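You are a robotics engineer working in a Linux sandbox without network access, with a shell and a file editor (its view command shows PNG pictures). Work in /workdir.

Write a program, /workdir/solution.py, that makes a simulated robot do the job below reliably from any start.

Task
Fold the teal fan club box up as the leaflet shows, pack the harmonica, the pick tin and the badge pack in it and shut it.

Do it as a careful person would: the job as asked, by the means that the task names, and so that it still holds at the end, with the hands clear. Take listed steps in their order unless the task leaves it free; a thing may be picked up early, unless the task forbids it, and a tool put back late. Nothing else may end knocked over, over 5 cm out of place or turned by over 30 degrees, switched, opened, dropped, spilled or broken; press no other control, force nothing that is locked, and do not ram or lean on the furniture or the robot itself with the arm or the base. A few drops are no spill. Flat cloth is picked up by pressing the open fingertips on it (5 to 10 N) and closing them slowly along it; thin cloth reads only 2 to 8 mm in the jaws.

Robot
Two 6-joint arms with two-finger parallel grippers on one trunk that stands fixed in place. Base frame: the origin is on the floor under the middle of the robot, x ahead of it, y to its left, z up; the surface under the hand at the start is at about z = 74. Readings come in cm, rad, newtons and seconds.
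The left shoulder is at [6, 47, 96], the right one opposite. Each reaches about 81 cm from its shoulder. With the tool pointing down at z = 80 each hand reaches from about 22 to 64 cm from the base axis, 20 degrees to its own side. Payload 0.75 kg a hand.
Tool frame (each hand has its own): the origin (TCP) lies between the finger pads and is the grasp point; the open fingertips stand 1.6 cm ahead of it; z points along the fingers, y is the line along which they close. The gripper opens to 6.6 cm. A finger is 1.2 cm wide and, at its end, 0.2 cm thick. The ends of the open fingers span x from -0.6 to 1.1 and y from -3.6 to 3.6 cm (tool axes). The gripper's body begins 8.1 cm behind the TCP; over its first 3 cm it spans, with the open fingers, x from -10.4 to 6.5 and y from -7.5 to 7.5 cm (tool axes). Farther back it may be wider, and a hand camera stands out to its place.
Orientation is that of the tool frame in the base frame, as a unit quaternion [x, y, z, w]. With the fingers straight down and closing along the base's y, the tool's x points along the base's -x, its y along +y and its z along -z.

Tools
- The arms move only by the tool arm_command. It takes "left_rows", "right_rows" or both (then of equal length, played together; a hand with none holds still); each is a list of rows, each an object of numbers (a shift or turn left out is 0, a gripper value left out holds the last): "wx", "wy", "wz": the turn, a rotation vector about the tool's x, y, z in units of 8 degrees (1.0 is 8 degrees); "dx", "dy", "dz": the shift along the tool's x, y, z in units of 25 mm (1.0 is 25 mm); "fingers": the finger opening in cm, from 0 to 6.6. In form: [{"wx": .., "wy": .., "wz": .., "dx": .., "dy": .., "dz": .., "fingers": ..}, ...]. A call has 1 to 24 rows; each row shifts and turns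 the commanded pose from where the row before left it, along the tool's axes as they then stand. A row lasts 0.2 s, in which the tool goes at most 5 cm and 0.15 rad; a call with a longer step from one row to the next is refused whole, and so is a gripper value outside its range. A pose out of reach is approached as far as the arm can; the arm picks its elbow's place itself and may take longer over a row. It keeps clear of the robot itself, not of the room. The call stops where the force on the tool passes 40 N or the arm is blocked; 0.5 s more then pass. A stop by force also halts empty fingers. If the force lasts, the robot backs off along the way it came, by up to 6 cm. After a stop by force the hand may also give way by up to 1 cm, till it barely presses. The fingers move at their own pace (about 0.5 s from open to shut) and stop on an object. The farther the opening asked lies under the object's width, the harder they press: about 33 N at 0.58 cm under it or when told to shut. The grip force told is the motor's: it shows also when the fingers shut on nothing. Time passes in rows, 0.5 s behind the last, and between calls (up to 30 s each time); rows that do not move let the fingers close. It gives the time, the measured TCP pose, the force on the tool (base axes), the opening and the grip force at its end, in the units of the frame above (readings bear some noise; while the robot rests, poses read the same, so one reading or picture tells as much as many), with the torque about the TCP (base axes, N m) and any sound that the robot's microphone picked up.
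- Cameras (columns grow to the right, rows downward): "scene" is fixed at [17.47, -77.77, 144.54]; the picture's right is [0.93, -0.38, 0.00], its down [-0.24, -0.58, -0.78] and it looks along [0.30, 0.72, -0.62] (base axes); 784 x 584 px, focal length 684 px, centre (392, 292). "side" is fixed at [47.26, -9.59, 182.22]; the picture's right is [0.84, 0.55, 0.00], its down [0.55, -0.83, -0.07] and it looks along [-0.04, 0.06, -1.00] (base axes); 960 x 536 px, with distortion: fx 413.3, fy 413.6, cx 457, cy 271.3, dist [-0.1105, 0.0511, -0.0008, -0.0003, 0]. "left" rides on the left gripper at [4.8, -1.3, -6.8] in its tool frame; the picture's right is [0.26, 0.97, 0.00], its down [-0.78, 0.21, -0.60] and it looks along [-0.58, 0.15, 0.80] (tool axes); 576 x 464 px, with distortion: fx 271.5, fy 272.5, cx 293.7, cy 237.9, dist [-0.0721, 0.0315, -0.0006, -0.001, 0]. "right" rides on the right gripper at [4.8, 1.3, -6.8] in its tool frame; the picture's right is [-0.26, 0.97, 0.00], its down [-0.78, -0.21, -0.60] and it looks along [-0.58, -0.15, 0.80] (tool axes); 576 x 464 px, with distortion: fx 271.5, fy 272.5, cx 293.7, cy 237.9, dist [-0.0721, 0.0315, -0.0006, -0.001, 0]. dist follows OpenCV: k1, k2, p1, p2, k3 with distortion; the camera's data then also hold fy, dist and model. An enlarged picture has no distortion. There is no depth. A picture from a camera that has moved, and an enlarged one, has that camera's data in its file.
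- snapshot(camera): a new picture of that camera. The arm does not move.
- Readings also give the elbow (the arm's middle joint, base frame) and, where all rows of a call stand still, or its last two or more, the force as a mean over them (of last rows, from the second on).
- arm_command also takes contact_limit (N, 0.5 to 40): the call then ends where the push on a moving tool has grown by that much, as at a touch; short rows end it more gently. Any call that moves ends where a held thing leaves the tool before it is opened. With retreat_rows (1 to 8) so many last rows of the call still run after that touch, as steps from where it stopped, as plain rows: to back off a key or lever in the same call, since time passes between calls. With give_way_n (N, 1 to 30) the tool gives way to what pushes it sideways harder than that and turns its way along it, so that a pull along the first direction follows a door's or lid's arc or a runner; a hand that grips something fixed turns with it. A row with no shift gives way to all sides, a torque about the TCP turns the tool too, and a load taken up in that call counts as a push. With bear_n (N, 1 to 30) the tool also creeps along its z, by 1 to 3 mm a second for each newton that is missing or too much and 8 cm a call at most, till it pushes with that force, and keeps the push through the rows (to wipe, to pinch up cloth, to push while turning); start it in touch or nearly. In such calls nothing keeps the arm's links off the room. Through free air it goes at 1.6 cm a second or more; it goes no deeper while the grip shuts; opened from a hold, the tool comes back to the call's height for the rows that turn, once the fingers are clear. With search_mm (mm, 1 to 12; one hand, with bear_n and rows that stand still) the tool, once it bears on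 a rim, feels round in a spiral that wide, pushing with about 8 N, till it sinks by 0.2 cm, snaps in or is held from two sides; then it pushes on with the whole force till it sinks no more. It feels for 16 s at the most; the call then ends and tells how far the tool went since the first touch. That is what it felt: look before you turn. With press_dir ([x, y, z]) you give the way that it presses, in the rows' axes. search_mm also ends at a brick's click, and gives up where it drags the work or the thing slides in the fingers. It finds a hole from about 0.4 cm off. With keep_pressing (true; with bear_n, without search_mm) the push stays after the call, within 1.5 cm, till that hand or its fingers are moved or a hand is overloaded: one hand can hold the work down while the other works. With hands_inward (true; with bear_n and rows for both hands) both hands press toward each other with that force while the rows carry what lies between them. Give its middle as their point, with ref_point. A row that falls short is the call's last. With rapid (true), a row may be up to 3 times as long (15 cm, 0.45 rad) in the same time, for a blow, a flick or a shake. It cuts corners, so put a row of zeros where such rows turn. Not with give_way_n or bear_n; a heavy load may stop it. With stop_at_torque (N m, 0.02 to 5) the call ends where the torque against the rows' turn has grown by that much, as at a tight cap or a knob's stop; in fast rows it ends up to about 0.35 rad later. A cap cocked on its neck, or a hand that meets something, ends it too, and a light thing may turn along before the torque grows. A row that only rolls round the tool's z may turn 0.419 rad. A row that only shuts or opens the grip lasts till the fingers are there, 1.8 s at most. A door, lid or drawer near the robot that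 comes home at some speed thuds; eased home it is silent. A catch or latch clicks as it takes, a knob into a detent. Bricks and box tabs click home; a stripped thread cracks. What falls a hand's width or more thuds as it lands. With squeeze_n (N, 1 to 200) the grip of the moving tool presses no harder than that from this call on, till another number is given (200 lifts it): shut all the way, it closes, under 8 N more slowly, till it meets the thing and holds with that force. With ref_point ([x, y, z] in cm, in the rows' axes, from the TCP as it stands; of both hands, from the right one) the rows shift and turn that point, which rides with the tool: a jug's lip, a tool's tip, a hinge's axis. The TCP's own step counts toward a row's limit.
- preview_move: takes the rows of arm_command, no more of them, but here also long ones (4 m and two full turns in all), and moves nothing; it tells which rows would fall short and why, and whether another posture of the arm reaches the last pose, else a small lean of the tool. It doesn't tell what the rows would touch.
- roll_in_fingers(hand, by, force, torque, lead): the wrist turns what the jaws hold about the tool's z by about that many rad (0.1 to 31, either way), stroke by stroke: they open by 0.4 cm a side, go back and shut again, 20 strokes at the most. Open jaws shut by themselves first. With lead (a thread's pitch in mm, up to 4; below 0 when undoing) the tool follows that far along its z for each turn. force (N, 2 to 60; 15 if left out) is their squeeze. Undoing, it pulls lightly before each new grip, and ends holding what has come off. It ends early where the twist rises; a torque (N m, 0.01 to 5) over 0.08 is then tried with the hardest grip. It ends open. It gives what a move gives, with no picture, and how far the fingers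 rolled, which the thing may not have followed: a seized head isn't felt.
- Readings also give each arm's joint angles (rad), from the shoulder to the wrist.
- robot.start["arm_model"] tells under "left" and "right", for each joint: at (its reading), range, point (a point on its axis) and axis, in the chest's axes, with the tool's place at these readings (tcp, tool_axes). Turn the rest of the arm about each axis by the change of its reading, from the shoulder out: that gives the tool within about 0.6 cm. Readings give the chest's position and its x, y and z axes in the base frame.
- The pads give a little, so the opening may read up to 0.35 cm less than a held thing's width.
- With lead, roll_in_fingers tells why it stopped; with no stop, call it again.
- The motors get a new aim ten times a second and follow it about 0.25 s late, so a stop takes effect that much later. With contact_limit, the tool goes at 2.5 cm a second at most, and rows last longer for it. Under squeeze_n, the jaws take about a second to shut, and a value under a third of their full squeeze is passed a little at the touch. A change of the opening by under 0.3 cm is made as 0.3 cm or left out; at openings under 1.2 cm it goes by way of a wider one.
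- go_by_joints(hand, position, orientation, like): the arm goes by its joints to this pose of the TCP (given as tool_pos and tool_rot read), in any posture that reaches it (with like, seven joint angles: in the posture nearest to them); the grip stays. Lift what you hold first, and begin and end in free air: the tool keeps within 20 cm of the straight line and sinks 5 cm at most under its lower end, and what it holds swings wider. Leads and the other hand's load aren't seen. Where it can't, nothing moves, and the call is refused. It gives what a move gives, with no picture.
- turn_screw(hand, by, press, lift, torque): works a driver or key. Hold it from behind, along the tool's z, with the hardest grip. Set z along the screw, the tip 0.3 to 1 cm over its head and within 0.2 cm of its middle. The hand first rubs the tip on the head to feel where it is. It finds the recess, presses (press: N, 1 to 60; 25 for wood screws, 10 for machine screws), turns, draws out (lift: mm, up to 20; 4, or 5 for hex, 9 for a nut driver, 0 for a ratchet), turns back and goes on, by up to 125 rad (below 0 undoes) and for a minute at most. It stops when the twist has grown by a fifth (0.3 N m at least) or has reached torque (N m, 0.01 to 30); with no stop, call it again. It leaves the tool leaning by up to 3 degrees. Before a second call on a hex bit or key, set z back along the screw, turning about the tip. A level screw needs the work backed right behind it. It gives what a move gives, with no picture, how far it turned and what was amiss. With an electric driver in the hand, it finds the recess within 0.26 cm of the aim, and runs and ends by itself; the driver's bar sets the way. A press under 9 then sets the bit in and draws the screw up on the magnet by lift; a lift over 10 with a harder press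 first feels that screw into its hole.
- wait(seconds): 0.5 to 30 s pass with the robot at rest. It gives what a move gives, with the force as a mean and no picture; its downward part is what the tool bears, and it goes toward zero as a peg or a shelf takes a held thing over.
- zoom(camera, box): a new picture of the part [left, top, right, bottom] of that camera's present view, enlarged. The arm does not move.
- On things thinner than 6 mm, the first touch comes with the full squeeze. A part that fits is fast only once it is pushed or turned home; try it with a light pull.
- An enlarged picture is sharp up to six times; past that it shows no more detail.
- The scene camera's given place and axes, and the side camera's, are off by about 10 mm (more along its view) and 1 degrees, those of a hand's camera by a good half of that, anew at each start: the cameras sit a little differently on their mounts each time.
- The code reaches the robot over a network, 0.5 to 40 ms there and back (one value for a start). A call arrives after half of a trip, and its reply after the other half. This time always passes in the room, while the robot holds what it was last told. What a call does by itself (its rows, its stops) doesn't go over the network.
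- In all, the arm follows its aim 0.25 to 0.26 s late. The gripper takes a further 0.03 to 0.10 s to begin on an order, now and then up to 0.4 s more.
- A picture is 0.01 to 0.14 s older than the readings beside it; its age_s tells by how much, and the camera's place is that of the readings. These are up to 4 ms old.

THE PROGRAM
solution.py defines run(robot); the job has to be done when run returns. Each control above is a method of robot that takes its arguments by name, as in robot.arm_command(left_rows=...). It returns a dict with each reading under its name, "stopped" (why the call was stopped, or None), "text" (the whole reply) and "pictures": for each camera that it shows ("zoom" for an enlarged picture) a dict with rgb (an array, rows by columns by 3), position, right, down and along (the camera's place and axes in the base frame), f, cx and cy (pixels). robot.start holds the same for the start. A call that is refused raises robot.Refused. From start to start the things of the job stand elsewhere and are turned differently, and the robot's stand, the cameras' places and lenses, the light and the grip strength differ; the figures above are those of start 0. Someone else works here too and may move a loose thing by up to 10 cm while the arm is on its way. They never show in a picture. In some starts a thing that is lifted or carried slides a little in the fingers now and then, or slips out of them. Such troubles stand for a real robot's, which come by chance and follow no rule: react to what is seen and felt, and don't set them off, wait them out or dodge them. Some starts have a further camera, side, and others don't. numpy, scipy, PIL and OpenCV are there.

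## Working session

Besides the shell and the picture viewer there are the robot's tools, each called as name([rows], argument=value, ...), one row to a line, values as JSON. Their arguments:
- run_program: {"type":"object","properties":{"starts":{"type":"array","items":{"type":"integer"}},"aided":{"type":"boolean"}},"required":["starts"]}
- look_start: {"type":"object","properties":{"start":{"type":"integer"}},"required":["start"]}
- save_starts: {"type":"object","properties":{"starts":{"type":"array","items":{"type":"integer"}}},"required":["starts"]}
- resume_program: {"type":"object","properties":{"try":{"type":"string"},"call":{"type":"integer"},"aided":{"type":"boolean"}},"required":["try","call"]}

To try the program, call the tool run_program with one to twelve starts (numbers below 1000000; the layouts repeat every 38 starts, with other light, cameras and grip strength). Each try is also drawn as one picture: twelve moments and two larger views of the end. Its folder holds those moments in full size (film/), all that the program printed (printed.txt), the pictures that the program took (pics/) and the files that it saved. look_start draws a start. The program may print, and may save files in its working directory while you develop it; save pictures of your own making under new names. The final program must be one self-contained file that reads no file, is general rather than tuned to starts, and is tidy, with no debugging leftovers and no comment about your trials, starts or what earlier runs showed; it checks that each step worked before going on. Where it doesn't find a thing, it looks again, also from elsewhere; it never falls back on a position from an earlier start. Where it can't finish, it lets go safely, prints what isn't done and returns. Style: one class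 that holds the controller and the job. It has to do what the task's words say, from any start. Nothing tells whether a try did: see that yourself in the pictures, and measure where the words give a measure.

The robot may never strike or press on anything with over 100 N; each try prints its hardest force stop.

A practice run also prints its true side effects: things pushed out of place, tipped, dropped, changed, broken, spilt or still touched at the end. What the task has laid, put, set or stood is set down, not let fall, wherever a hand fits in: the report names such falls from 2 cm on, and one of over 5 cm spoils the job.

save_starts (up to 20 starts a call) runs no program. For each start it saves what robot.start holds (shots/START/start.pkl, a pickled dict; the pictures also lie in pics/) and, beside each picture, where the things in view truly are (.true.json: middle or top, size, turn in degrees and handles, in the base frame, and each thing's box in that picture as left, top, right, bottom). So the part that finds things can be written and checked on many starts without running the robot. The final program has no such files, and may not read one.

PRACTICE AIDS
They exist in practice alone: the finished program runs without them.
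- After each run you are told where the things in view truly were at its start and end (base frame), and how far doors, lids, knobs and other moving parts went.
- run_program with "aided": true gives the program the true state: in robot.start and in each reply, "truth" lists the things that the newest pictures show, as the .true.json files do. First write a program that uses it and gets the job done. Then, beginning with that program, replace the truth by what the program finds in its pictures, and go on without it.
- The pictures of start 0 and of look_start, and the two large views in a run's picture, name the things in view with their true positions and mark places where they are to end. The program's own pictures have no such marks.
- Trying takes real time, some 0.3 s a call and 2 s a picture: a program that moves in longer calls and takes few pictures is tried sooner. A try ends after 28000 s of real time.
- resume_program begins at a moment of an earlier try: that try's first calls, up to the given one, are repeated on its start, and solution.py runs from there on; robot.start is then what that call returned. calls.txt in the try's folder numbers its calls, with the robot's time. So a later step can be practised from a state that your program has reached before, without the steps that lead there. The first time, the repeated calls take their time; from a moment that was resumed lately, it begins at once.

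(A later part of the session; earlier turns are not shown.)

run_program(starts=[29,34,37,72,75,110], aided=true)

```text
start 29: the program ran to its end; ended at 1515 s after 877 calls; force stops 2, the hardest at 40 N; side effects: none; picture: runs/082_start29/film.png
truly, at the start (base frame, cm): teal fan club box middle [46.7, -24.7, 74.1], turned -157.0 degrees; harmonica middle [60.4, 24.2, 75.8], turned 174.0 degrees; teal fan club box inside top [46.7, -24.9, 74.3], turned -157.0 degrees; pick tin middle [59.6, 16.2, 75.8], turned 174.0 degrees; badge pack middle [58.7, 6.8, 75.9], turned 174.0 degrees; teal fan club box right front ear middle [32.5, -18.5, 74.1], turned to -0.0 degrees (shut 90.0, open 0.0); teal fan club box inner wall middle [40.1, -9.2, 74.1], turned to 0.0 degrees (shut 90.0, open 0.0); teal fan club box wall top middle [41.2, -11.8, 74.1], turned to -0.0 degrees (shut 90.0, open 0.0); teal fan club box front wall middle [42.3, -14.4, 74.1], turned to -0.0 degrees (shut 90.0, open 0.0); teal fan club box right side middle [36.8, -28.9, 74.1], turned to -0.0 degrees (shut 90.0, open 0.0); teal fan club box left front ear middle [52.1, -10.2, 74.1], turned to -0.0 degrees (shut 90.0, open 0.0); teal fan club box left side middle [56.5, -20.5, 74.1], turned to -0.0 degrees (shut 90.0, open 0.0); teal fan club box right back ear middle [41.2, -39.1, 74.1], turned to 0.0 degrees (shut 90.0, open 0.0); teal fan club box back wall middle [51.0, -35.0, 74.1], turned to -0.0 degrees (shut 90.0, open 0.0); picking board middle [59.5, 14.7, 74.4], turned 174.0 degrees
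truly, at the end (base frame, cm): teal fan club box middle [35.8, -10.0, 74.1], turned 179.0 degrees; harmonica middle [35.3, -14.8, 75.2], turned 178.0 degrees; teal fan club box inside top [35.8, -10.2, 74.3], turned 179.0 degrees; pick tin middle [32.8, -7.8, 75.2], turned 93.0 degrees; badge pack middle [39.2, -7.7, 75.3], turned 91.0 degrees; teal fan club box right back ear middle [30.2, -18.3, 76.7], turned to 89.4 degrees (shut 90.0, open 0.0); teal fan club box back wall middle [35.6, -18.8, 76.7], turned to 87.3 degrees (shut 90.0, open 0.0); teal fan club box left back ear middle [41.0, -18.5, 76.7], turned to 89.4 degrees (shut 90.0, open 0.0); teal fan club box lid middle [35.8, -10.8, 79.5], turned to 90.5 degrees (shut 90.0, open 0.0); teal fan club box right lid wing middle [28.1, -10.2, 77.5], turned to 90.5 degrees (shut 90.0, open 0.0); teal fan club box right side middle [27.6, -9.9, 76.7], turned to 89.2 degrees (shut 90.0, open 0.0); teal fan club box left lid wing middle [43.5, -10.5, 77.5], turned to 88.2 degrees (shut 90.0, open 0.0); teal fan club box left side middle [44.0, -10.2, 76.7], turned to 89.2 degrees (shut 90.0, open 0.0); teal fan club box wall top middle [35.9, -1.7, 79.2], turned to 88.3 degrees (shut 90.0, open 0.0); teal fan club box lid flap middle [35.9, -2.5, 77.7], turned to 88.7 degrees (shut 90.0, open 0.0); teal fan club box right front ear middle [30.7, -1.6, 76.7], turned to 89.6 degrees (shut 90.0, open 0.0)
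truly, parts that move: teal fan club box right front ear turns from 90 (shut) to 0 (open) degrees: -0 at the start, -19.6 to 136.1 on the way, 89.6 at the end; teal fan club box inner wall turns from 90 (shut) to 0 (open) degrees: 0 at the start, -0.1 to 124.2 on the way, 90.9 at the end; teal fan club box wall top turns from 90 (shut) to 0 (open) degrees: -0 at the start, -4 to 94 on the way, 88.3 at the end; teal fan club box front wall turns from 90 (shut) to 0 (open) degrees: -0 at the start, -1.9 to 96 on the way, 89.4 at the end; teal fan club box right side turns from 90 (shut) to 0 (open) degrees: -0 at the start, -0 to 143.2 on the way, 89.2 at the end; teal fan club box left front ear turns from 90 (shut) to 0 (open) degrees: -0 at the start, -18.1 to 143.2 on the way, 89.6 at the end; teal fan club box left side turns from 90 (shut) to 0 (open) degrees: -0 at the start, -0 to 142.7 on the way, 89.2 at the end; teal fan club box right back ear turns from 90 (shut) to 0 (open) degrees: 0 at the start, -19.5 to 135.2 on the way, 89.4 at the end

start 34: the program ran to its end; ended at 1690 s after 1022 calls; force stops 3, the hardest at 44 N; side effects: none; picture: runs/082_start34/film.png
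truly, at the start (base frame, cm): teal fan club box middle [46.3, -14.4, 74.1], turned -169.0 degrees; harmonica middle [54.4, 25.7, 75.8], turned -105.0 degrees; teal fan club box inside top [46.4, -14.6, 74.3], turned -169.0 degrees; pick tin middle [62.2, 23.6, 75.8], turned -105.0 degrees; badge pack middle [71.3, 21.1, 75.9], turned -105.0 degrees; teal fan club box right side middle [35.9, -16.5, 74.1], turned to -0.0 degrees (shut 90.0, open 0.0); teal fan club box right front ear middle [33.7, -5.5, 74.1], turned to -0.0 degrees (shut 90.0, open 0.0); teal fan club box front wall middle [44.1, -3.4, 74.1], turned to -0.0 degrees (shut 90.0, open 0.0); teal fan club box wall top middle [43.6, -0.6, 74.1], turned to -0.0 degrees (shut 90.0, open 0.0); teal fan club box right back ear middle [38.1, -27.4, 74.1], turned to 0.0 degrees (shut 90.0, open 0.0); teal fan club box inner wall middle [43.0, 2.1, 74.1], turned to 0.0 degrees (shut 90.0, open 0.0); teal fan club box back wall middle [48.5, -25.4, 74.1], turned to -0.0 degrees (shut 90.0, open 0.0); teal fan club box left side middle [56.8, -12.3, 74.1], turned to -0.0 degrees (shut 90.0, open 0.0); teal fan club box left front ear middle [54.6, -1.3, 74.1], turned to -0.0 degrees (shut 90.0, open 0.0); teal fan club box right lid wing middle [41.2, -38.0, 74.1], turned to 0.0 degrees (shut 90.0, open 0.0); teal fan club box left back ear middle [58.9, -23.2, 74.1], turned to 0.0 degrees (shut 90.0, open 0.0)
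truly, at the end (base frame, cm): teal fan club box middle [34.7, -10.3, 74.1], turned -179.0 degrees; harmonica middle [34.1, -15.1, 75.2], turned 0.0 degrees; teal fan club box inside top [34.7, -10.5, 74.3], turned -179.0 degrees; pick tin middle [31.3, -8.5, 75.2], turned 99.0 degrees; badge pack middle [37.8, -8.0, 75.3], turned -89.0 degrees; teal fan club box right back ear middle [29.5, -18.7, 76.7], turned to 89.4 degrees (shut 90.0, open 0.0); teal fan club box back wall middle [34.8, -19.1, 76.7], turned to 87.4 degrees (shut 90.0, open 0.0); teal fan club box left back ear middle [40.2, -18.6, 76.7], turned to 89.4 degrees (shut 90.0, open 0.0); teal fan club box lid middle [34.7, -11.0, 79.3], turned to 91.3 degrees (shut 90.0, open 0.0); teal fan club box right lid wing middle [27.0, -10.8, 77.4], turned to 90.1 degrees (shut 90.0, open 0.0); teal fan club box right side middle [26.6, -10.4, 76.7], turned to 89.6 degrees (shut 90.0, open 0.0); teal fan club box left lid wing middle [42.4, -10.6, 77.4], turned to 92.0 degrees (shut 90.0, open 0.0); teal fan club box left side middle [42.9, -10.2, 76.7], turned to 89.6 degrees (shut 90.0, open 0.0); teal fan club box wall top middle [34.6, -2.0, 79.1], turned to 92.2 degrees (shut 90.0, open 0.0); teal fan club box lid flap middle [34.7, -2.8, 77.5], turned to 88.1 degrees (shut 90.0, open 0.0); teal fan club box right front ear middle [29.4, -2.0, 76.7], turned to 89.6 degrees (shut 90.0, open 0.0)
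truly, parts that move: teal fan club box right side turns from 90 (shut) to 0 (open) degrees: -0 at the start, -0 to 142.2 on the way, 89.6 at the end; teal fan club box right front ear turns from 90 (shut) to 0 (open) degrees: -0 at the start, -17 to 135.7 on the way, 89.6 at the end; teal fan club box front wall turns from 90 (shut) to 0 (open) degrees: -0 at the start, -2.5 to 94.7 on the way, 89.4 at the end; teal fan club box wall top turns from 90 (shut) to 0 (open) degrees: -0 at the start, -3.9 to 93.9 on the way, 92.2 at the end; teal fan club box right back ear turns from 90 (shut) to 0 (open) degrees: 0 at the start, -17 to 141.5 on the way, 89.4 at the end; teal fan club box inner wall turns from 90 (shut) to 0 (open) degrees: 0 at the start, -0.3 to 122.2 on the way, 87 at the end; teal fan club box back wall turns from 90 (shut) to 0 (open) degrees: -0 at the start, -0.8 to 90.5 on the way, 87.4 at the end; teal fan club box left side turns from 90 (shut) to 0 (open) degrees: -0 at the start, -0 to 144.2 on the way, 89.6 at the end

start 37: the program ran to its end; ended at 1634 s after 978 calls; force stops 4, the hardest at 51 N; side effects: none; picture: runs/082_start37/film.png
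truly, at the start (base frame, cm): teal fan club box middle [45.4, -16.7, 74.1], turned 153.0 degrees; harmonica middle [66.7, 18.0, 75.8], turned 91.0 degrees; teal fan club box inside top [45.3, -16.8, 74.3], turned 153.0 degrees; pick tin middle [58.7, 17.8, 75.8], turned 91.0 degrees; badge pack middle [49.2, 17.6, 75.9], turned 91.0 degrees; teal fan club box right side middle [35.9, -11.8, 74.1], turned to -0.0 degrees (shut 90.0, open 0.0); teal fan club box right back ear middle [30.9, -21.7, 74.1], turned to 0.0 degrees (shut 90.0, open 0.0); teal fan club box right front ear middle [41.0, -1.8, 74.1], turned to -0.0 degrees (shut 90.0, open 0.0); teal fan club box back wall middle [40.3, -26.6, 74.1], turned to -0.0 degrees (shut 90.0, open 0.0); teal fan club box front wall middle [50.5, -6.7, 74.1], turned to -0.0 degrees (shut 90.0, open 0.0); teal fan club box wall top middle [51.8, -4.2, 74.1], turned to -0.0 degrees (shut 90.0, open 0.0); teal fan club box right lid wing middle [26.7, -32.0, 74.1], turned to 0.0 degrees (shut 90.0, open 0.0); teal fan club box inner wall middle [53.1, -1.7, 74.1], turned to -0.0 degrees (shut 90.0, open 0.0); teal fan club box left side middle [54.9, -21.6, 74.1], turned to -0.0 degrees (shut 90.0, open 0.0); teal fan club box lid middle [35.5, -36.1, 74.1], turned to 0.0 degrees (shut 90.0, open 0.0); teal fan club box left back ear middle [49.8, -31.5, 74.1], turned to 0.0 degrees (shut 90.0, open 0.0)
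truly, at the end (base frame, cm): teal fan club box middle [35.8, -9.9, 74.1], turned 179.0 degrees; harmonica middle [35.4, -14.9, 75.2], turned 179.0 degrees; teal fan club box inside top [35.8, -10.0, 74.3], turned 179.0 degrees; pick tin middle [32.8, -8.0, 75.2], turned 93.0 degrees; badge pack middle [39.3, -7.7, 75.3], turned 90.0 degrees; teal fan club box right back ear middle [30.3, -18.1, 76.7], turned to 89.4 degrees (shut 90.0, open 0.0); teal fan club box back wall middle [35.7, -18.6, 76.7], turned to 87.3 degrees (shut 90.0, open 0.0); teal fan club box left back ear middle [41.0, -18.3, 76.7], turned to 89.4 degrees (shut 90.0, open 0.0); teal fan club box lid middle [35.8, -10.6, 79.4], turned to 91.0 degrees (shut 90.0, open 0.0); teal fan club box right lid wing middle [28.1, -10.1, 77.4], turned to 90.9 degrees (shut 90.0, open 0.0); teal fan club box right side middle [27.6, -9.7, 76.7], turned to 89.4 degrees (shut 90.0, open 0.0); teal fan club box left lid wing middle [43.5, -10.3, 77.4], turned to 90.1 degrees (shut 90.0, open 0.0); teal fan club box left side middle [44.0, -10.0, 76.7], turned to 89.4 degrees (shut 90.0, open 0.0); teal fan club box wall top middle [36.0, -1.5, 79.1], turned to 90.6 degrees (shut 90.0, open 0.0); teal fan club box lid flap middle [35.9, -2.3, 77.6], turned to 88.4 degrees (shut 90.0, open 0.0); teal fan club box inner wall middle [35.9, -1.9, 76.7], turned to 88.6 degrees (shut 90.0, open 0.0)
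truly, parts that move: teal fan club box right side turns from 90 (shut) to 0 (open) degrees: -0 at the start, -0 to 139 on the way, 89.4 at the end; teal fan club box right back ear turns from 90 (shut) to 0 (open) degrees: 0 at the start, -9 to 139.1 on the way, 89.4 at the end; teal fan club box right front ear turns from 90 (shut) to 0 (open) degrees: -0 at the start, -9.1 to 137.4 on the way, 89.6 at the end; teal fan club box back wall turns from 90 (shut) to 0 (open) degrees: -0 at the start, -1.6 to 90.5 on the way, 87.3 at the end; teal fan club box front wall turns from 90 (shut) to 0 (open) degrees: -0 at the start, -1.4 to 93.8 on the way, 89.4 at the end; teal fan club box wall top turns from 90 (shut) to 0 (open) degrees: -0 at the start, -3.4 to 94 on the way, 90.6 at the end; teal fan club box right lid wing turns from 90 (shut) to 0 (open) degrees: 0 at the start, 0 to 153.2 on the way, 90.9 at the end; teal fan club box inner wall turns from 90 (shut) to 0 (open) degrees: -0 at the start, -0.2 to 125.6 on the way, 88.6 at the end

start 72: the program ran to its end; ended at 1552 s after 898 calls; force stops 2, the hardest at 47 N; side effects: none; picture: runs/082_start72/film.png
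truly, at the start (base frame, cm): teal fan club box middle [46.3, -14.4, 74.1], turned -169.0 degrees; harmonica middle [54.4, 25.7, 75.8], turned -105.0 degrees; teal fan club box inside top [46.4, -14.5, 74.3], turned -169.0 degrees; pick tin middle [62.2, 23.6, 75.8], turned -105.0 degrees; badge pack middle [71.3, 21.1, 75.9], turned -105.0 degrees; teal fan club box inner wall middle [43.0, 2.1, 74.1], turned to 0.0 degrees (shut 90.0, open 0.0); teal fan club box right front ear middle [33.7, -5.4, 74.1], turned to -0.0 degrees (shut 90.0, open 0.0); teal fan club box wall top middle [43.6, -0.6, 74.1], turned to -0.0 degrees (shut 90.0, open 0.0); picking board middle [63.6, 23.2, 74.4], turned -105.0 degrees; teal fan club box right side middle [35.9, -16.5, 74.1], turned to -0.0 degrees (shut 90.0, open 0.0); teal fan club box front wall middle [44.1, -3.4, 74.1], turned to -0.0 degrees (shut 90.0, open 0.0); teal fan club box left front ear middle [54.6, -1.3, 74.1], turned to -0.0 degrees (shut 90.0, open 0.0); teal fan club box right back ear middle [38.1, -27.4, 74.1], turned to 0.0 degrees (shut 90.0, open 0.0); teal fan club box back wall middle [48.5, -25.3, 74.1], turned to -0.0 degrees (shut 90.0, open 0.0)
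truly, at the end (base frame, cm): teal fan club box middle [35.3, -10.1, 74.1], turned 179.0 degrees; harmonica middle [34.3, -14.8, 75.2], turned -2.0 degrees; teal fan club box inside top [35.3, -10.3, 74.3], turned 179.0 degrees; pick tin middle [32.0, -8.1, 75.2], turned 91.0 degrees; badge pack middle [38.6, -7.7, 75.3], turned -91.0 degrees; teal fan club box right back ear middle [29.8, -18.4, 76.7], turned to 89.4 degrees (shut 90.0, open 0.0); teal fan club box back wall middle [35.1, -18.9, 76.7], turned to 87.3 degrees (shut 90.0, open 0.0); teal fan club box left back ear middle [40.5, -18.6, 76.7], turned to 89.4 degrees (shut 90.0, open 0.0); teal fan club box lid middle [35.3, -10.9, 79.5], turned to 90.3 degrees (shut 90.0, open 0.0); teal fan club box right lid wing middle [27.6, -10.3, 77.6], turned to 91.6 degrees (shut 90.0, open 0.0); teal fan club box right side middle [27.1, -10.0, 76.7], turned to 89.3 degrees (shut 90.0, open 0.0); teal fan club box left lid wing middle [43.0, -10.6, 77.6], turned to 91.0 degrees (shut 90.0, open 0.0); teal fan club box left side middle [43.5, -10.3, 76.7], turned to 89.3 degrees (shut 90.0, open 0.0); teal fan club box wall top middle [35.4, -1.8, 79.2], turned to 89.5 degrees (shut 90.0, open 0.0); teal fan club box lid flap middle [35.4, -2.6, 77.8], turned to 88.9 degrees (shut 90.0, open 0.0); teal fan club box right front ear middle [30.2, -1.7, 76.7], turned to 89.6 degrees (shut 90.0, open 0.0)
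truly, parts that move: teal fan club box inner wall turns from 90 (shut) to 0 (open) degrees: 0 at the start, 0 to 123.8 on the way, 89.7 at the end; teal fan club box right front ear turns from 90 (shut) to 0 (open) degrees: -0 at the start, -19.8 to 135.5 on the way, 89.6 at the end; teal fan club box wall top turns from 90 (shut) to 0 (open) degrees: -0 at the start, -2 to 94.5 on the way, 89.5 at the end; teal fan club box right side turns from 90 (shut) to 0 (open) degrees: -0 at the start, -0 to 143.3 on the way, 89.3 at the end; teal fan club box front wall turns from 90 (shut) to 0 (open) degrees: -0 at the start, -0.4 to 93.4 on the way, 89.4 at the end; teal fan club box left front ear turns from 90 (shut) to 0 (open) degrees: -0 at the start, -22.9 to 138.8 on the way, 89.6 at the end; teal fan club box right back ear turns from 90 (shut) to 0 (open) degrees: 0 at the start, -19.8 to 136.4 on the way, 89.4 at the end; teal fan club box back wall turns from 90 (shut) to 0 (open) degrees: -0 at the start, -1 to 90.5 on the way, 87.3 at the end

start 75: the program ran to its end; ended at 1399 s after 827 calls; force stops 2, the hardest at 40 N; side effects: none; picture: runs/082_start75/film.png
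truly, at the start (base frame, cm): teal fan club box middle [45.4, -16.7, 74.1], turned 153.0 degrees; harmonica middle [66.7, 18.0, 75.8], turned 91.0 degrees; teal fan club box inside top [45.3, -16.8, 74.3], turned 153.0 degrees; pick tin middle [58.7, 17.8, 75.8], turned 91.0 degrees; badge pack middle [49.2, 17.6, 75.9], turned 91.0 degrees; teal fan club box right side middle [35.9, -11.8, 74.1], turned to -0.0 degrees (shut 90.0, open 0.0); teal fan club box right front ear middle [41.0, -1.8, 74.1], turned to -0.0 degrees (shut 90.0, open 0.0); teal fan club box right back ear middle [30.9, -21.7, 74.1], turned to 0.0 degrees (shut 90.0, open 0.0); teal fan club box front wall middle [50.5, -6.7, 74.1], turned to -0.0 degrees (shut 90.0, open 0.0); teal fan club box back wall middle [40.3, -26.6, 74.1], turned to -0.0 degrees (shut 90.0, open 0.0); teal fan club box wall top middle [51.8, -4.2, 74.1], turned to -0.0 degrees (shut 90.0, open 0.0); teal fan club box inner wall middle [53.1, -1.7, 74.1], turned to -0.0 degrees (shut 90.0, open 0.0); teal fan club box right lid wing middle [26.7, -32.0, 74.1], turned to 0.0 degrees (shut 90.0, open 0.0); teal fan club box left side middle [54.9, -21.6, 74.1], turned to -0.0 degrees (shut 90.0, open 0.0); teal fan club box lid middle [35.5, -36.1, 74.1], turned to 0.0 degrees (shut 90.0, open 0.0); teal fan club box left front ear middle [60.0, -11.5, 74.1], turned to -0.0 degrees (shut 90.0, open 0.0)
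truly, at the end (base frame, cm): teal fan club box middle [35.4, -9.5, 74.1], turned -179.0 degrees; harmonica middle [35.0, -14.7, 75.2], turned -180.0 degrees; teal fan club box inside top [35.4, -9.7, 74.3], turned -179.0 degrees; pick tin middle [32.2, -7.7, 75.2], turned 94.0 degrees; badge pack middle [38.6, -7.2, 75.3], turned 91.0 degrees; teal fan club box right back ear middle [30.1, -18.0, 76.7], turned to 89.4 degrees (shut 90.0, open 0.0); teal fan club box back wall middle [35.5, -18.3, 76.7], turned to 87.3 degrees (shut 90.0, open 0.0); teal fan club box left back ear middle [40.8, -17.8, 76.7], turned to 89.4 degrees (shut 90.0, open 0.0); teal fan club box lid middle [35.4, -10.3, 79.4], turned to 90.8 degrees (shut 90.0, open 0.0); teal fan club box right lid wing middle [27.7, -10.0, 77.5], turned to 91.4 degrees (shut 90.0, open 0.0); teal fan club box right side middle [27.2, -9.6, 76.7], turned to 89.5 degrees (shut 90.0, open 0.0); teal fan club box left lid wing middle [43.0, -9.8, 77.5], turned to 91.8 degrees (shut 90.0, open 0.0); teal fan club box left side middle [43.5, -9.4, 76.7], turned to 89.5 degrees (shut 90.0, open 0.0); teal fan club box wall top middle [35.3, -1.2, 79.1], turned to 91.3 degrees (shut 90.0, open 0.0); teal fan club box lid flap middle [35.3, -2.0, 77.6], turned to 88.5 degrees (shut 90.0, open 0.0); teal fan club box right front ear middle [30.0, -1.3, 76.7], turned to 89.6 degrees (shut 90.0, open 0.0)
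truly, parts that move: teal fan club box right side turns from 90 (shut) to 0 (open) degrees: -0 at the start, -0 to 142.2 on the way, 89.5 at the end; teal fan club box right front ear turns from 90 (shut) to 0 (open) degrees: -0 at the start, -16.8 to 142 on the way, 89.6 at the end; teal fan club box right back ear turns from 90 (shut) to 0 (open) degrees: 0 at the start, -16.8 to 140.7 on the way, 89.4 at the end; teal fan club box front wall turns from 90 (shut) to 0 (open) degrees: -0 at the start, -0.8 to 94.4 on the way, 89.4 at the end; teal fan club box back wall turns from 90 (shut) to 0 (open) degrees: -0 at the start, -1.6 to 90.5 on the way, 87.3 at the end; teal fan club box wall top turns from 90 (shut) to 0 (open) degrees: -0 at the start, -2.6 to 94 on the way, 91.3 at the end; teal fan club box inner wall turns from 90 (shut) to 0 (open) degrees: -0 at the start, -0 to 127 on the way, 87.8 at the end; teal fan club box right lid wing turns from 90 (shut) to 0 (open) degrees: 0 at the start, 0 to 154.2 on the way, 91.4 at the end

start 110: the program ran to its end; ended at 1548 s after 915 calls; force stops 2, the hardest at 40 N; side effects: none; picture: runs/082_start110/film.png
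truly, at the start (base frame, cm): teal fan club box middle [46.3, -14.4, 74.1], turned -169.0 degrees; harmonica middle [54.4, 25.7, 75.8], turned -105.0 degrees; teal fan club box inside top [46.4, -14.6, 74.3], turned -169.0 degrees; pick tin middle [62.2, 23.6, 75.8], turned -105.0 degrees; badge pack middle [71.3, 21.1, 75.9], turned -105.0 degrees; teal fan club box right side middle [35.9, -16.5, 74.1], turned to -0.0 degrees (shut 90.0, open 0.0); teal fan club box right front ear middle [33.7, -5.5, 74.1], turned to -0.0 degrees (shut 90.0, open 0.0); teal fan club box right back ear middle [38.1, -27.4, 74.1], turned to 0.0 degrees (shut 90.0, open 0.0); teal fan club box front wall middle [44.1, -3.4, 74.1], turned to -0.0 degrees (shut 90.0, open 0.0); teal fan club box wall top middle [43.6, -0.6, 74.1], turned to -0.0 degrees (shut 90.0, open 0.0); teal fan club box inner wall middle [43.0, 2.1, 74.1], turned to 0.0 degrees (shut 90.0, open 0.0); teal fan club box back wall middle [48.5, -25.4, 74.1], turned to -0.0 degrees (shut 90.0, open 0.0); teal fan club box left side middle [56.8, -12.3, 74.1], turned to -0.0 degrees (shut 90.0, open 0.0); teal fan club box left front ear middle [54.6, -1.3, 74.1], turned to -0.0 degrees (shut 90.0, open 0.0); teal fan club box right lid wing middle [41.2, -38.0, 74.1], turned to 0.0 degrees (shut 90.0, open 0.0); teal fan club box left back ear middle [58.9, -23.2, 74.1], turned to 0.0 degrees (shut 90.0, open 0.0)
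truly, at the end (base frame, cm): teal fan club box middle [35.0, -10.0, 74.1], turned 179.0 degrees; harmonica middle [34.3, -14.9, 75.2], turned 0.0 degrees; teal fan club box inside top [35.0, -10.1, 74.3], turned 179.0 degrees; pick tin middle [31.8, -8.2, 75.2], turned 91.0 degrees; badge pack middle [38.1, -7.9, 75.3], turned -91.0 degrees; teal fan club box right back ear middle [29.5, -18.2, 76.7], turned to 89.4 degrees (shut 90.0, open 0.0); teal fan club box back wall middle [34.8, -18.7, 76.7], turned to 87.4 degrees (shut 90.0, open 0.0); teal fan club box left back ear middle [40.2, -18.4, 76.7], turned to 89.4 degrees (shut 90.0, open 0.0); teal fan club box lid middle [35.0, -10.7, 79.3], turned to 91.5 degrees (shut 90.0, open 0.0); teal fan club box right lid wing middle [27.3, -10.2, 77.4], turned to 90.0 degrees (shut 90.0, open 0.0); teal fan club box right side middle [26.8, -9.8, 76.7], turned to 89.4 degrees (shut 90.0, open 0.0); teal fan club box left lid wing middle [42.6, -10.5, 77.4], turned to 93.0 degrees (shut 90.0, open 0.0); teal fan club box left side middle [43.2, -10.1, 76.7], turned to 89.4 degrees (shut 90.0, open 0.0); teal fan club box wall top middle [35.1, -1.6, 79.1], turned to 90.9 degrees (shut 90.0, open 0.0); teal fan club box lid flap middle [35.1, -2.4, 77.4], turned to 88.0 degrees (shut 90.0, open 0.0); teal fan club box right front ear middle [29.9, -1.5, 76.7], turned to 89.6 degrees (shut 90.0, open 0.0)
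truly, parts that move: teal fan club box right side turns from 90 (shut) to 0 (open) degrees: -0 at the start, -0 to 143.3 on the way, 89.4 at the end; teal fan club box right front ear turns from 90 (shut) to 0 (open) degrees: -0 at the start, -19.8 to 139.9 on the way, 89.6 at the end; teal fan club box right back ear turns from 90 (shut) to 0 (open) degrees: 0 at the start, -19.8 to 138 on the way, 89.4 at the end; teal fan club box front wall turns from 90 (shut) to 0 (open) degrees: -0 at the start, -0.8 to 94.1 on the way, 89.4 at the end; teal fan club box wall top turns from 90 (shut) to 0 (open) degrees: -0 at the start, -2.6 to 94.1 on the way, 90.9 at the end; teal fan club box inner wall turns from 90 (shut) to 0 (open) degrees: 0 at the start, -0.3 to 123.5 on the way, 88.3 at the end; teal fan club box back wall turns from 90 (shut) to 0 (open) degrees: -0 at the start, -1.3 to 90.5 on the way, 87.4 at the end; teal fan club box left side turns from 90 (shut) to 0 (open) degrees: -0 at the start, -0 to 143.8 on the way, 89.4 at the end
```

```bash
cd /workdir; tail -3 solution.py; sed -n 330,660p src/c_job.py
```

```text
SAVED=None
VERBOSE=()
def experiment(j): steps(j)
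            if self.doubt(name) < 4 and self.fold(name) > good:
                return
            self.bring(*station)
            self.ratchet(name, crease, out, 90, span, 56, 1.1, station)
            self.crimp(name, crease, out, span, (0.47 if name in SIDES else 0.43) * span - 0.25 * min(tries, 2))
        raise Hitch(f"the {name} panel does not stay upright")

    def raise_sides(self, names=SIDES):
        """The side that is the easier to reach comes first; by it the box is then turned square."""
        for name in names[::1 if self.state[2] > 12 else -1]:
            x = 40 if name == "near" else 36 + 0.12 * max(0, -self.state[2])
            self.stand_up(name, np.array([8.15 * SIGN[name], 0]), 5.0, (x, -21.5))

    def raise_wing(self, side):
        self.stand_up(side + " wing", np.array([7.82 * SIGN[side], -21.5]), 4.05, (40.5, -11))

    def crease_inner_wall(self):
        self.bring(40, -21)
        self.ratchet("inner", np.array([0.5, 14.32]), Y[:2], 0, 4.78, 48, 0.3, (40, -21))

    def crease_flap(self):
        self.bring(40.5, -11)
        self.ratchet("flap", np.array([0, -29.8]), -Y[:2], 0, 4.15, 55, 1.1, (40.5, -11))

    def straighten(self, name):
        """Pinch a side and bring it back upright."""
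        self.view_side(name)
        self.pinch_side(name, 15)
        self.move("right", [self.on_side(name, 12)], 0.8, rest=2)
        self.grip("right", 3)
        self.lift_off("right", 7)
        self.note("straight")
        self.loosen_box(0.4, 1.5)
        self.expect(name, 81, 4)

    # ------------------------------------------------------------ folding with both hands

    def touching(self, panel, point, depth, lean, spin, finger=0, opening=0):
        """The pose in which the last depth cm of a finger (0: both, shut) touch a panel's outer face, the tip over point."""
        normal = attitude(lean, spin).T @ panel[:3, 2]
        corners = np.array([(a * (0.5 + 0.37 * t), b, -t) for t in (0, depth) for a in (-1, 1)
                            for b in (np.multiply((0.1 * t, 0.2 + 0.44 * t), finger) if finger else
                                      np.multiply((-1, 1), 0.2 + 0.44 * t))])
        return self.place(carry(panel, (*point, -HALF - (corners @ normal).max())), lean, spin,
                          (0.25, finger * opening / 2, TIP))

    def fold_ear(self, side, end):
        """Push an ear round with one fingertip, low down so that its side stays upright."""
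        name, sign, way, opening = f"{side} {end} ear", SIGN[side], SIGN[end], 3.4
        if end == "back":
            hand, tries, rest = "right", (141, 146, 150), 60
            views = [((sign * 5, -5), -90, (0, 12), 11), ((sign * 2, -3), -90, (10 * sign, 12), 11)]
        else:
            hand, tries, rest = "left", (143, 147, 151), 52
            views = [((sign * 5, 13), 20, (15, -28), 11), ((sign * 3, 15), 90, (15, -28), 11)]

        def at(angle):
            stretch = np.interp(angle, (35, 85), (0, 1)) * (name == "far front ear")
            return self.touching(self.panel(name, {name: angle}), (sign * (9.0 + stretch), way * 12.7), 2.5,
                                 (15 * stretch, -34 * way), -90 * way + sign * way * np.clip(angle - 100, 0, 33), sign * way, opening)

        for last in tries:
            first = self.fold(name)
            aside = 1.8 * self.box()[:3, :3] @ (polar(first) * (sign, way) @ [X, Y])
            self.hop(hand, frame(origin=8 * Z + aside) @ at(first), opening)
            self.look(hand)
            self.move(hand, [frame(origin=5 * Z + aside) @ at(first)], 1.5, rest=1)
            self.settle(hand, 0.2)
            self.move(hand, [frame(origin=aside) @ at(first)], 1.5, rest=1)
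            self.move(hand, [at(angle) for angle in np.linspace(first, last, 13)], 1.0, rest=1)
            self.dwell()
            self.note("pushed", hand)
            self.move(hand, [at(angle) for angle in np.linspace(last, 45, 5)[1:]], 1.5)
            self.lift_off(hand, 7)
            self.loosen_box(0.3, 1.5)
            self.expect(name, 55, 20)
            self.expect(side, self.fold(side), 3)
            seen = self.measure(hand, [name], views)
            self.note("ear", hand)
            self.est()
            if seen and self.fold(name) > rest:
                return
        raise Hitch(f"the {name} does not stay folded in")

    def fold_ears(self, end):
        """One hand pins the box while the other folds both ears at one end."""
        if end == "back":
            self.raise_sides([name for name in SIDES if self.fold(name) < 60])
            self.bring(39, -20)
            self.hop("right", self.place((0, -10, 14), (0, 10), -90))
            self.hold_down("left", (0, 11.2), (12, -30), 0)
        else:
            self.bring(35.5, -20)
            self.hold_down("right", (0, -4), (0, 20), -90)
        for side in SIDES:
            if self.doubt(f"{side} {end} ear") > 4 or self.fold(f"{side} {end} ear") < 70:
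                self.fold_ear(side, end)
        self.lift_off("left" if end == "back" else "right", 9)
        self.park("left")

    def jaw(self, v, w, lean, opening, side):
        """The left hand's pose, jaws across the front wall, with the inner (side -1) or outer fingertip at v, w."""
        return self.place((0, v, w), (0, -lean), 0, (0.25, side * opening / 2, TIP))

    def raise_front(self):
        """Take the inner wall by its faces and lift the front wall with it, then push that upright from behind."""
        def on_arc(front):
            return (8.66, 0) + 5.66 * polar(front) + 2.8 * polar(54)

        self.bring(35.5, -20)
        self.hold_down("right", (0, -3), (0, 25), -90)
        self.hop("left", self.jaw(*on_arc(0) + 8 * polar(54), 36, 0, 0), OPEN)
        self.look("left")
        self.move("left", [self.jaw(*on_arc(0), 36, 0, 0)], 1.2, 5.4, 1)
        self.grip("left", 0, 6, squeeze_n=14)
        self.note("pinched", "left")
        self.move("left", [self.jaw(*on_arc(front), 36, 0, 0) for front in range(10, 61, 10)], 0.8, rest=1)
        self.note("lifted", "left")
        arc = [self.jaw(*(8.66, 0) + 4.0 * polar(angle), 36, OPEN, 1) for angle in range(15, 106, 10)]
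        self.grip("left", 3, 1)
        self.move("left", [self.jaw(v, w, 36, OPEN, 1) for v, w in ((17.5, 4), (17, 1.4), (14.5, 0.8))], 1.2, OPEN)
        self.move("left", arc, 1.0, rest=1)
        self.note("up", "left")
        self.move("left", arc[:1:-1] + [self.jaw(*(8.66, 0) + 16 * polar(42), 36, OPEN, 1)], 1.5)
        self.lift_off("right", 4)
        self.expect("front", 45, 12)
        self.expect("inner", self.fold("inner"), 10)
        self.expect("top", 2, 2)
        for side in SIDES:
            self.expect(side, self.fold(side) - 4, 6)
            self.expect(side + " front ear", 82, 4)
        seen = self.measure("left", ["front", "inner"], [((-3, 19), 0, (15, -25), 11), ((3, 19), 90, (10, -25), 11)])
        self.note("raised", "left")
        self.est()
        if not seen or self.fold("front") < 30:
            raise Hitch("the front wall does not stay up")

    def roll_inner_wall(self):
        """Roll the inner wall over the ears with one left fingertip, while the other stays behind the front wall."""
        def spot(top, inner):
            return carry(self.panel("inner", {"front": 90, "top": top, "inner": inner}), (0, 18.1, -HALF))[1:]

        def jaw(tip, lean, opening):
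            return self.place((-3.6, *tip), (0, -lean), 0, (0.25, -opening / 2, TIP))

        self.hold_down("right", (4.2, -2.5), (0, 20), -90)
        self.hop("left", jaw((17, 11), 42, 4.2), 4.2)
        self.look("left")
        self.est()
        self.move("left", [jaw((15.5, 7), 42, 4.2)], 1.0, rest=1)
        self.settle("left", 0.15)
        rise = np.interp(self.fold("top") + self.fold("inner"), (30, 90), (1.2, 0))
        sweep = (9.5, 6.7 + rise / 2), (7.6, 6.5 + rise), (6.2, 6.1 + rise), (5.7, 5.7 + rise / 2)
        self.move("left", [jaw(tip, 42, 4.2) for tip in sweep], 0.6, rest=1)
        self.note("over", "left")
        for angles in ((8, 88), (11, 100), (11, 116), (22, 120), (35, 120), (47, 121), (56, 121)):
            tip = spot(*angles)
            span = (9.2, 1.4) - tip
            lean, opening = np.clip(np.degrees(np.arctan2(-span[1], span[0])), 0, 42), min(5.3, np.linalg.norm(span))
            self.move("left", [jaw(tip, lean, opening)], 0.6, opening, 2, 3, squeeze_n=200, may_stop=True)
            self.note(f"roll {angles} over {self.tip('left', -1)[2] - tip[1]:.2f}", "left", angles in ((8, 88), (11, 100), (35, 120)))
            if self.tip("left", -1)[2] > tip[1] + 1.7:
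                raise Hitch("the inner wall came to lie on the ears")
        self.move("left", [jaw((7.75, 1.5), 0, 1.2)], 0.6, 1.2, 2, may_stop=True)
        self.expect_front(89.5, 52, 122, 2)
        self.loosen_box(0.2, 0.6)

    def expect_front(self, front, top, inner, spread):
        for name, angle in (("front", front), ("top", top), ("inner", inner)):
            self.expect(name, angle, spread)
        for side in SIDES:
            self.expect(side, 88.5 if front > 85 else 83, min(spread, 4))
            self.expect(side + " front ear", 89.6 if front > 85 else 83, min(spread, 4))

    def press_tabs(self, pinch, v, push):
        """Bear on the top of the front wall with the right hand, and thrust the pinched walls down with the left."""
        def ridge(w):
            return self.place((6.8, v, w), (-19, 13), -90)

        def stroke(depth, press):
            self.move("left", [pinch @ frame(origin=depth * Z)], 0.3, rest=2, press=press, may_stop=True)
            self.note(f"stroke {depth}", "left")

        self.move("right", [self.place((7, 3, 8), (-19, 13), -90)], fingers=OPEN, rest=2)
        self.look("right")
        self.grip("right", 0)
        for w in (7, 6.2):
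            self.move("right", [ridge(w)], 1.5, rest=1)
        self.settle("right")
        for press in (3, 12, 20):
            self.move("right", [ridge(5.1)], 0.5, rest=2, press=press, push=(0, -press / 5), may_stop=True)
            self.note(f"press {press}")
        if self.tip("right")[2] < 4.4:
            return
        self.dwell()
        for depth, press in ((1.0, push), (-0.3, 0), (1.2, push + 2)):
            if not self.clicks:
                stroke(depth, press)
        if not self.clicks:
            self.move("right", [ridge(5.1)], 0.5, rest=2, press=35, push=(0, -5), may_stop=True)
            self.note("shove")
        if self.clicks:
            self.grip("left", 3)
            self.move("right", [ridge(5.0)], 0.5, rest=2, press=20, push=(0, -4), may_stop=True)
            self.dwell()
            self.draw_back("left", 6)
            self.note("seated")

    def lock_front(self):
        """Roll the inner wall in, pinch it against the ears, and press its tabs into their slots."""
        if self.clicks:
            return
        self.bring(35, -11.5)
        for side in SIDES:
            self.straighten(side)
        self.checkpoint("straight")
        try:
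            self.roll_inner_wall()
            pinch = self.place((-3.4, 8.35, 2.7), (33, 0), 0)
            self.move("left", [pinch], 0.6, rest=2, may_stop=True)
            self.lift_off("right", 7)
            for v, squeeze, push in ((8.12, 8, 12), (7.85, 6, 13), (8.4, 10, 14), (8.1, 14, 15)):
                self.grip("left", 0, 4, squeeze_n=squeeze)
                self.pin("left", pinch, 4)
                self.note("pinched", "left")
                self.press_tabs(pinch, v, push)
                if self.clicks:
                    break
                self.draw_back("right", 3)
        finally:
            self.expect_front(*((89.5, 92, 87.5, 1.5) if self.clicks else (51, 38, 67, 4.5)))
            self.loosen_box(0.6, 1.5)
        self.withdraw()
        self.note("locked")
        if not self.clicks:
            raise Hitch("the tabs did not click into their slots")

    def raise_back(self):
        """Take the flap by its faces and swing the lid and the back wall up with it."""
        def at(back):
            flap = np.interp(back, (0, 50, 88), (first, 66, 30))
            return self.on_panel("flap", {"back": back, "lid": back / 11, "flap": flap}, (-2, -31.8), 0)

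        self.bring(35, -10)
        self.park("right")
        self.hold_down("left", (0, 0), (5, -20), 0)
        first = self.fold("flap")
        self.hop("right", at(0) @ frame(origin=-5 * Z), 4.5)
        self.look("right")
        first = self.fold("flap")
        self.move("right", [at(0)], 1.5, rest=1)
        self.settle("right")
        self.grip("right", 0, 6, squeeze_n=14)
        self.note("took")
        self.move("right", [at(back) for back in np.linspace(0, 88, 13)[1:]], 1.2, rest=1)
        self.note("up")
        self.dwell()
        self.note("lifted")
        self.move("right", [at(back) for back in np.linspace(88, 50, 5)[1:]], 1.5, rest=1)
        self.note("lowered")
        self.grip("right", 5)
        self.draw_back("right", 6)
        self.note("let go")
        self.expect("back", 33, 7)
        self.expect("lid", 15, 7)
        self.expect("flap", first - 3, 3)
        for side in SIDES:
            self.expect(side + " back ear", self.fold(side + " back ear"), 3)
        self.lift_off("left", 10)
        self.note("left off")
        seen = self.survey("lid", ["back", "lid"])
        self.note("back")
        self.est()
        if not seen or self.fold("back") + self.fold("lid") < 25:
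            raise Hitch("the lid does not stay up")

    def on_lid(self, back, lid, reach=7.5):
        """The pose in which the right fingertips hold the lid at these angles, so far from its crease."""
        lean = np.interp(back + lid, (50, 110, 160), (30, 20, 15))
        return self.touching(self.panel("lid", {"back": back, "lid": lid}), (0, -13.66 - reach), 1.8, (0, lean), -90)

    def in_front(self, v, w):
        """The pose in which the left hand reaches a point from in front of the box."""
        return self.place((0, v, w), (0, -42), 0)

    def expect_sprung(self):
        """A lid that has been swung over and is let go stands about upright."""
        for name, angle, spread in (("back", 51, 6), ("lid", 50, 6), ("flap", 64, 13)):
            self.expect(name, angle, spread)

    def lid_way(self):
        """The poses in which the right hand pushes the back wall upright and the lid over."""
        back, lid = self.fold("back"), self.fold("lid")
        if back + lid > 75:  # pushed at its end, a lid that is bent already would fold on and set its wings on the ears
            way = [self.place((0, v, w), (0, 35), -90) for v, w in ((-22, 4), (-13, 4), (-9.3, 4), (-9.3, 5.4))]
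            return way + [self.on_lid(90, 52, reach) for reach in (2, 7.5)]
        start = frame(origin=-2.5 * self.box()[:3, 1]) @ self.on_lid(back, lid, 14.3)
        return [start] + [self.on_lid(*np.maximum(angles, (back, lid)), reach) for *angles, reach in (
            (0, 0, 14.3), (50, 20, 14.3), (65, 25, 14.3), (80, 28, 14), (88, 31, 11), (90, 40, 8), (90, 47, 7.5))]

    def swing_lid(self):
        """Swing the lid over with the right hand, while the left bears on the front wall till the wings enter."""
        self.hop("left", self.in_front(12, 10), OPEN)
        self.look("left")
        self.move("left", [self.in_front(11, 7), self.in_front(7, 6.4)], 1.5, 0)
        self.bear_on("left", self.in_front(7, 5.0), 17)
        self.note("ridge", "left")
        start, *way = self.lid_way()
        self.hop("right", start, OPEN)
        self.expect_sprung()
        for pose in way:
            self.move("right", [pose], 1.2, rest=1)
            self.note("swing")
        self.note("lid 40")
        self.move("left", [self.in_front(v, w) for v, w in ((7.4, 6.1), (10.5, 5.8), (9.2, 3))], 1.0)

    def bend_flap(self, first):
        """With the lid half open, catch the flap's edge on the back of the left fingers and bend it further."""
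        def under_edge(flap):
            return carry(self.panel("flap", {"back": 90, "lid": 54, "flap": flap}), (0, -33.95, -HALF))[1:] - (0.9, 1.2)

        way = [under_edge(flap) for flap in np.linspace(min(first, 60), 112, 7)]
        self.move("right", [self.on_lid(90, 54)], 0.6, rest=1)
        self.note("lid 54")
        self.move("left", [self.in_front(*point) for point in [(12.5, 4), (12.5, way[0][1])] + way[:4]], 0.8, rest=1)
        self.note("half", "left")
        self.move("left", [self.in_front(*point) for point in way[4:]], 0.8, rest=1)
        self.note("bent", "left")
        self.dwell()
        self.move("left", [self.in_front(8, 9.3), self.in_front(12, 7.8)], 1.0)
        self.note("free", "left")
```

```bash
cd /workdir && cp -r src src_v12 && cat dev/sum.sh; bash dev/sum.sh 082; for s in 29 34 37 72 75 110; do echo == $s; grep -v '^ ' runs/082_start$s/printed.txt | grep ': ' | cut -c1-160 | grep -v FINAL; done
```

```text
#!/bin/bash
# sum.sh [from run number]: one line per try, with hitches
n=${1:-$(ls /workdir/runs | tail -1 | cut -c1-3)}
for d in /workdir/runs/*; do k=$(basename $d | cut -c1-3); [ $((10#$k)) -ge $((10#$n)) ] || continue
echo "#### $(basename $d) $(grep '^== checkpoint' $d/printed.txt | tail -1 | cut -c14-) calls $(wc -l < $d/calls.txt)"; grep -E '^[a-z][a-z ]*: |^FINAL|Error|^Not done|thud' $d/printed.txt | sed -E "s/ front ear/FE/g; s/ back ear/BE/g; s/'//g" | cut -c1-200; done; date
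#### 082_start110  s16 call 910 t 1542.1 calls 915
FINAL {front: 89, top: 91, inner: 88, back: 87, lid: 92, flap: 88, near: 89, nearFE: 90, nearBE: 89, near wing: 90, far: 89, farFE: 90, farBE: 89, far wing: 93}
#### 082_start29  s16 call 872 t 1510.1 calls 877
FINAL {front: 89, top: 88, inner: 91, back: 87, lid: 90, flap: 89, near: 89, nearFE: 90, nearBE: 89, near wing: 90, far: 89, farFE: 90, farBE: 89, far wing: 88}
#### 082_start34  s16 call 1017 t 1685.8 calls 1022
FINAL {front: 89, top: 92, inner: 87, back: 87, lid: 91, flap: 88, near: 90, nearFE: 90, nearBE: 89, near wing: 90, far: 90, farFE: 90, farBE: 89, far wing: 92}
#### 082_start37  s16 call 973 t 1629.6 calls 978
pack the harmonica: the fingers did not get down beside the harmonica
pack the pick tin: the fingers did not get down beside the pick tin
FINAL {front: 89, top: 91, inner: 89, back: 87, lid: 91, flap: 88, near: 89, nearFE: 90, nearBE: 89, near wing: 91, far: 89, farFE: 90, farBE: 89, far wing: 90}
#### 082_start72  s16 call 893 t 1547.2 calls 898
FINAL {front: 89, top: 90, inner: 90, back: 87, lid: 90, flap: 89, near: 89, nearFE: 90, nearBE: 89, near wing: 92, far: 89, farFE: 90, farBE: 89, far wing: 91}
#### 082_start75  s16 call 822 t 1394.0 calls 827
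FINAL {front: 89, top: 91, inner: 88, back: 87, lid: 91, flap: 88, near: 90, nearFE: 90, nearBE: 89, near wing: 91, far: 90, farFE: 90, farBE: 89, far wing: 92}
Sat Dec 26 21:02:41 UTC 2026
== 29
== 34
== 37
pack the harmonica: the fingers did not get down beside the harmonica
pack the pick tin: the fingers did not get down beside the pick tin
== 72
== 75
== 110
```

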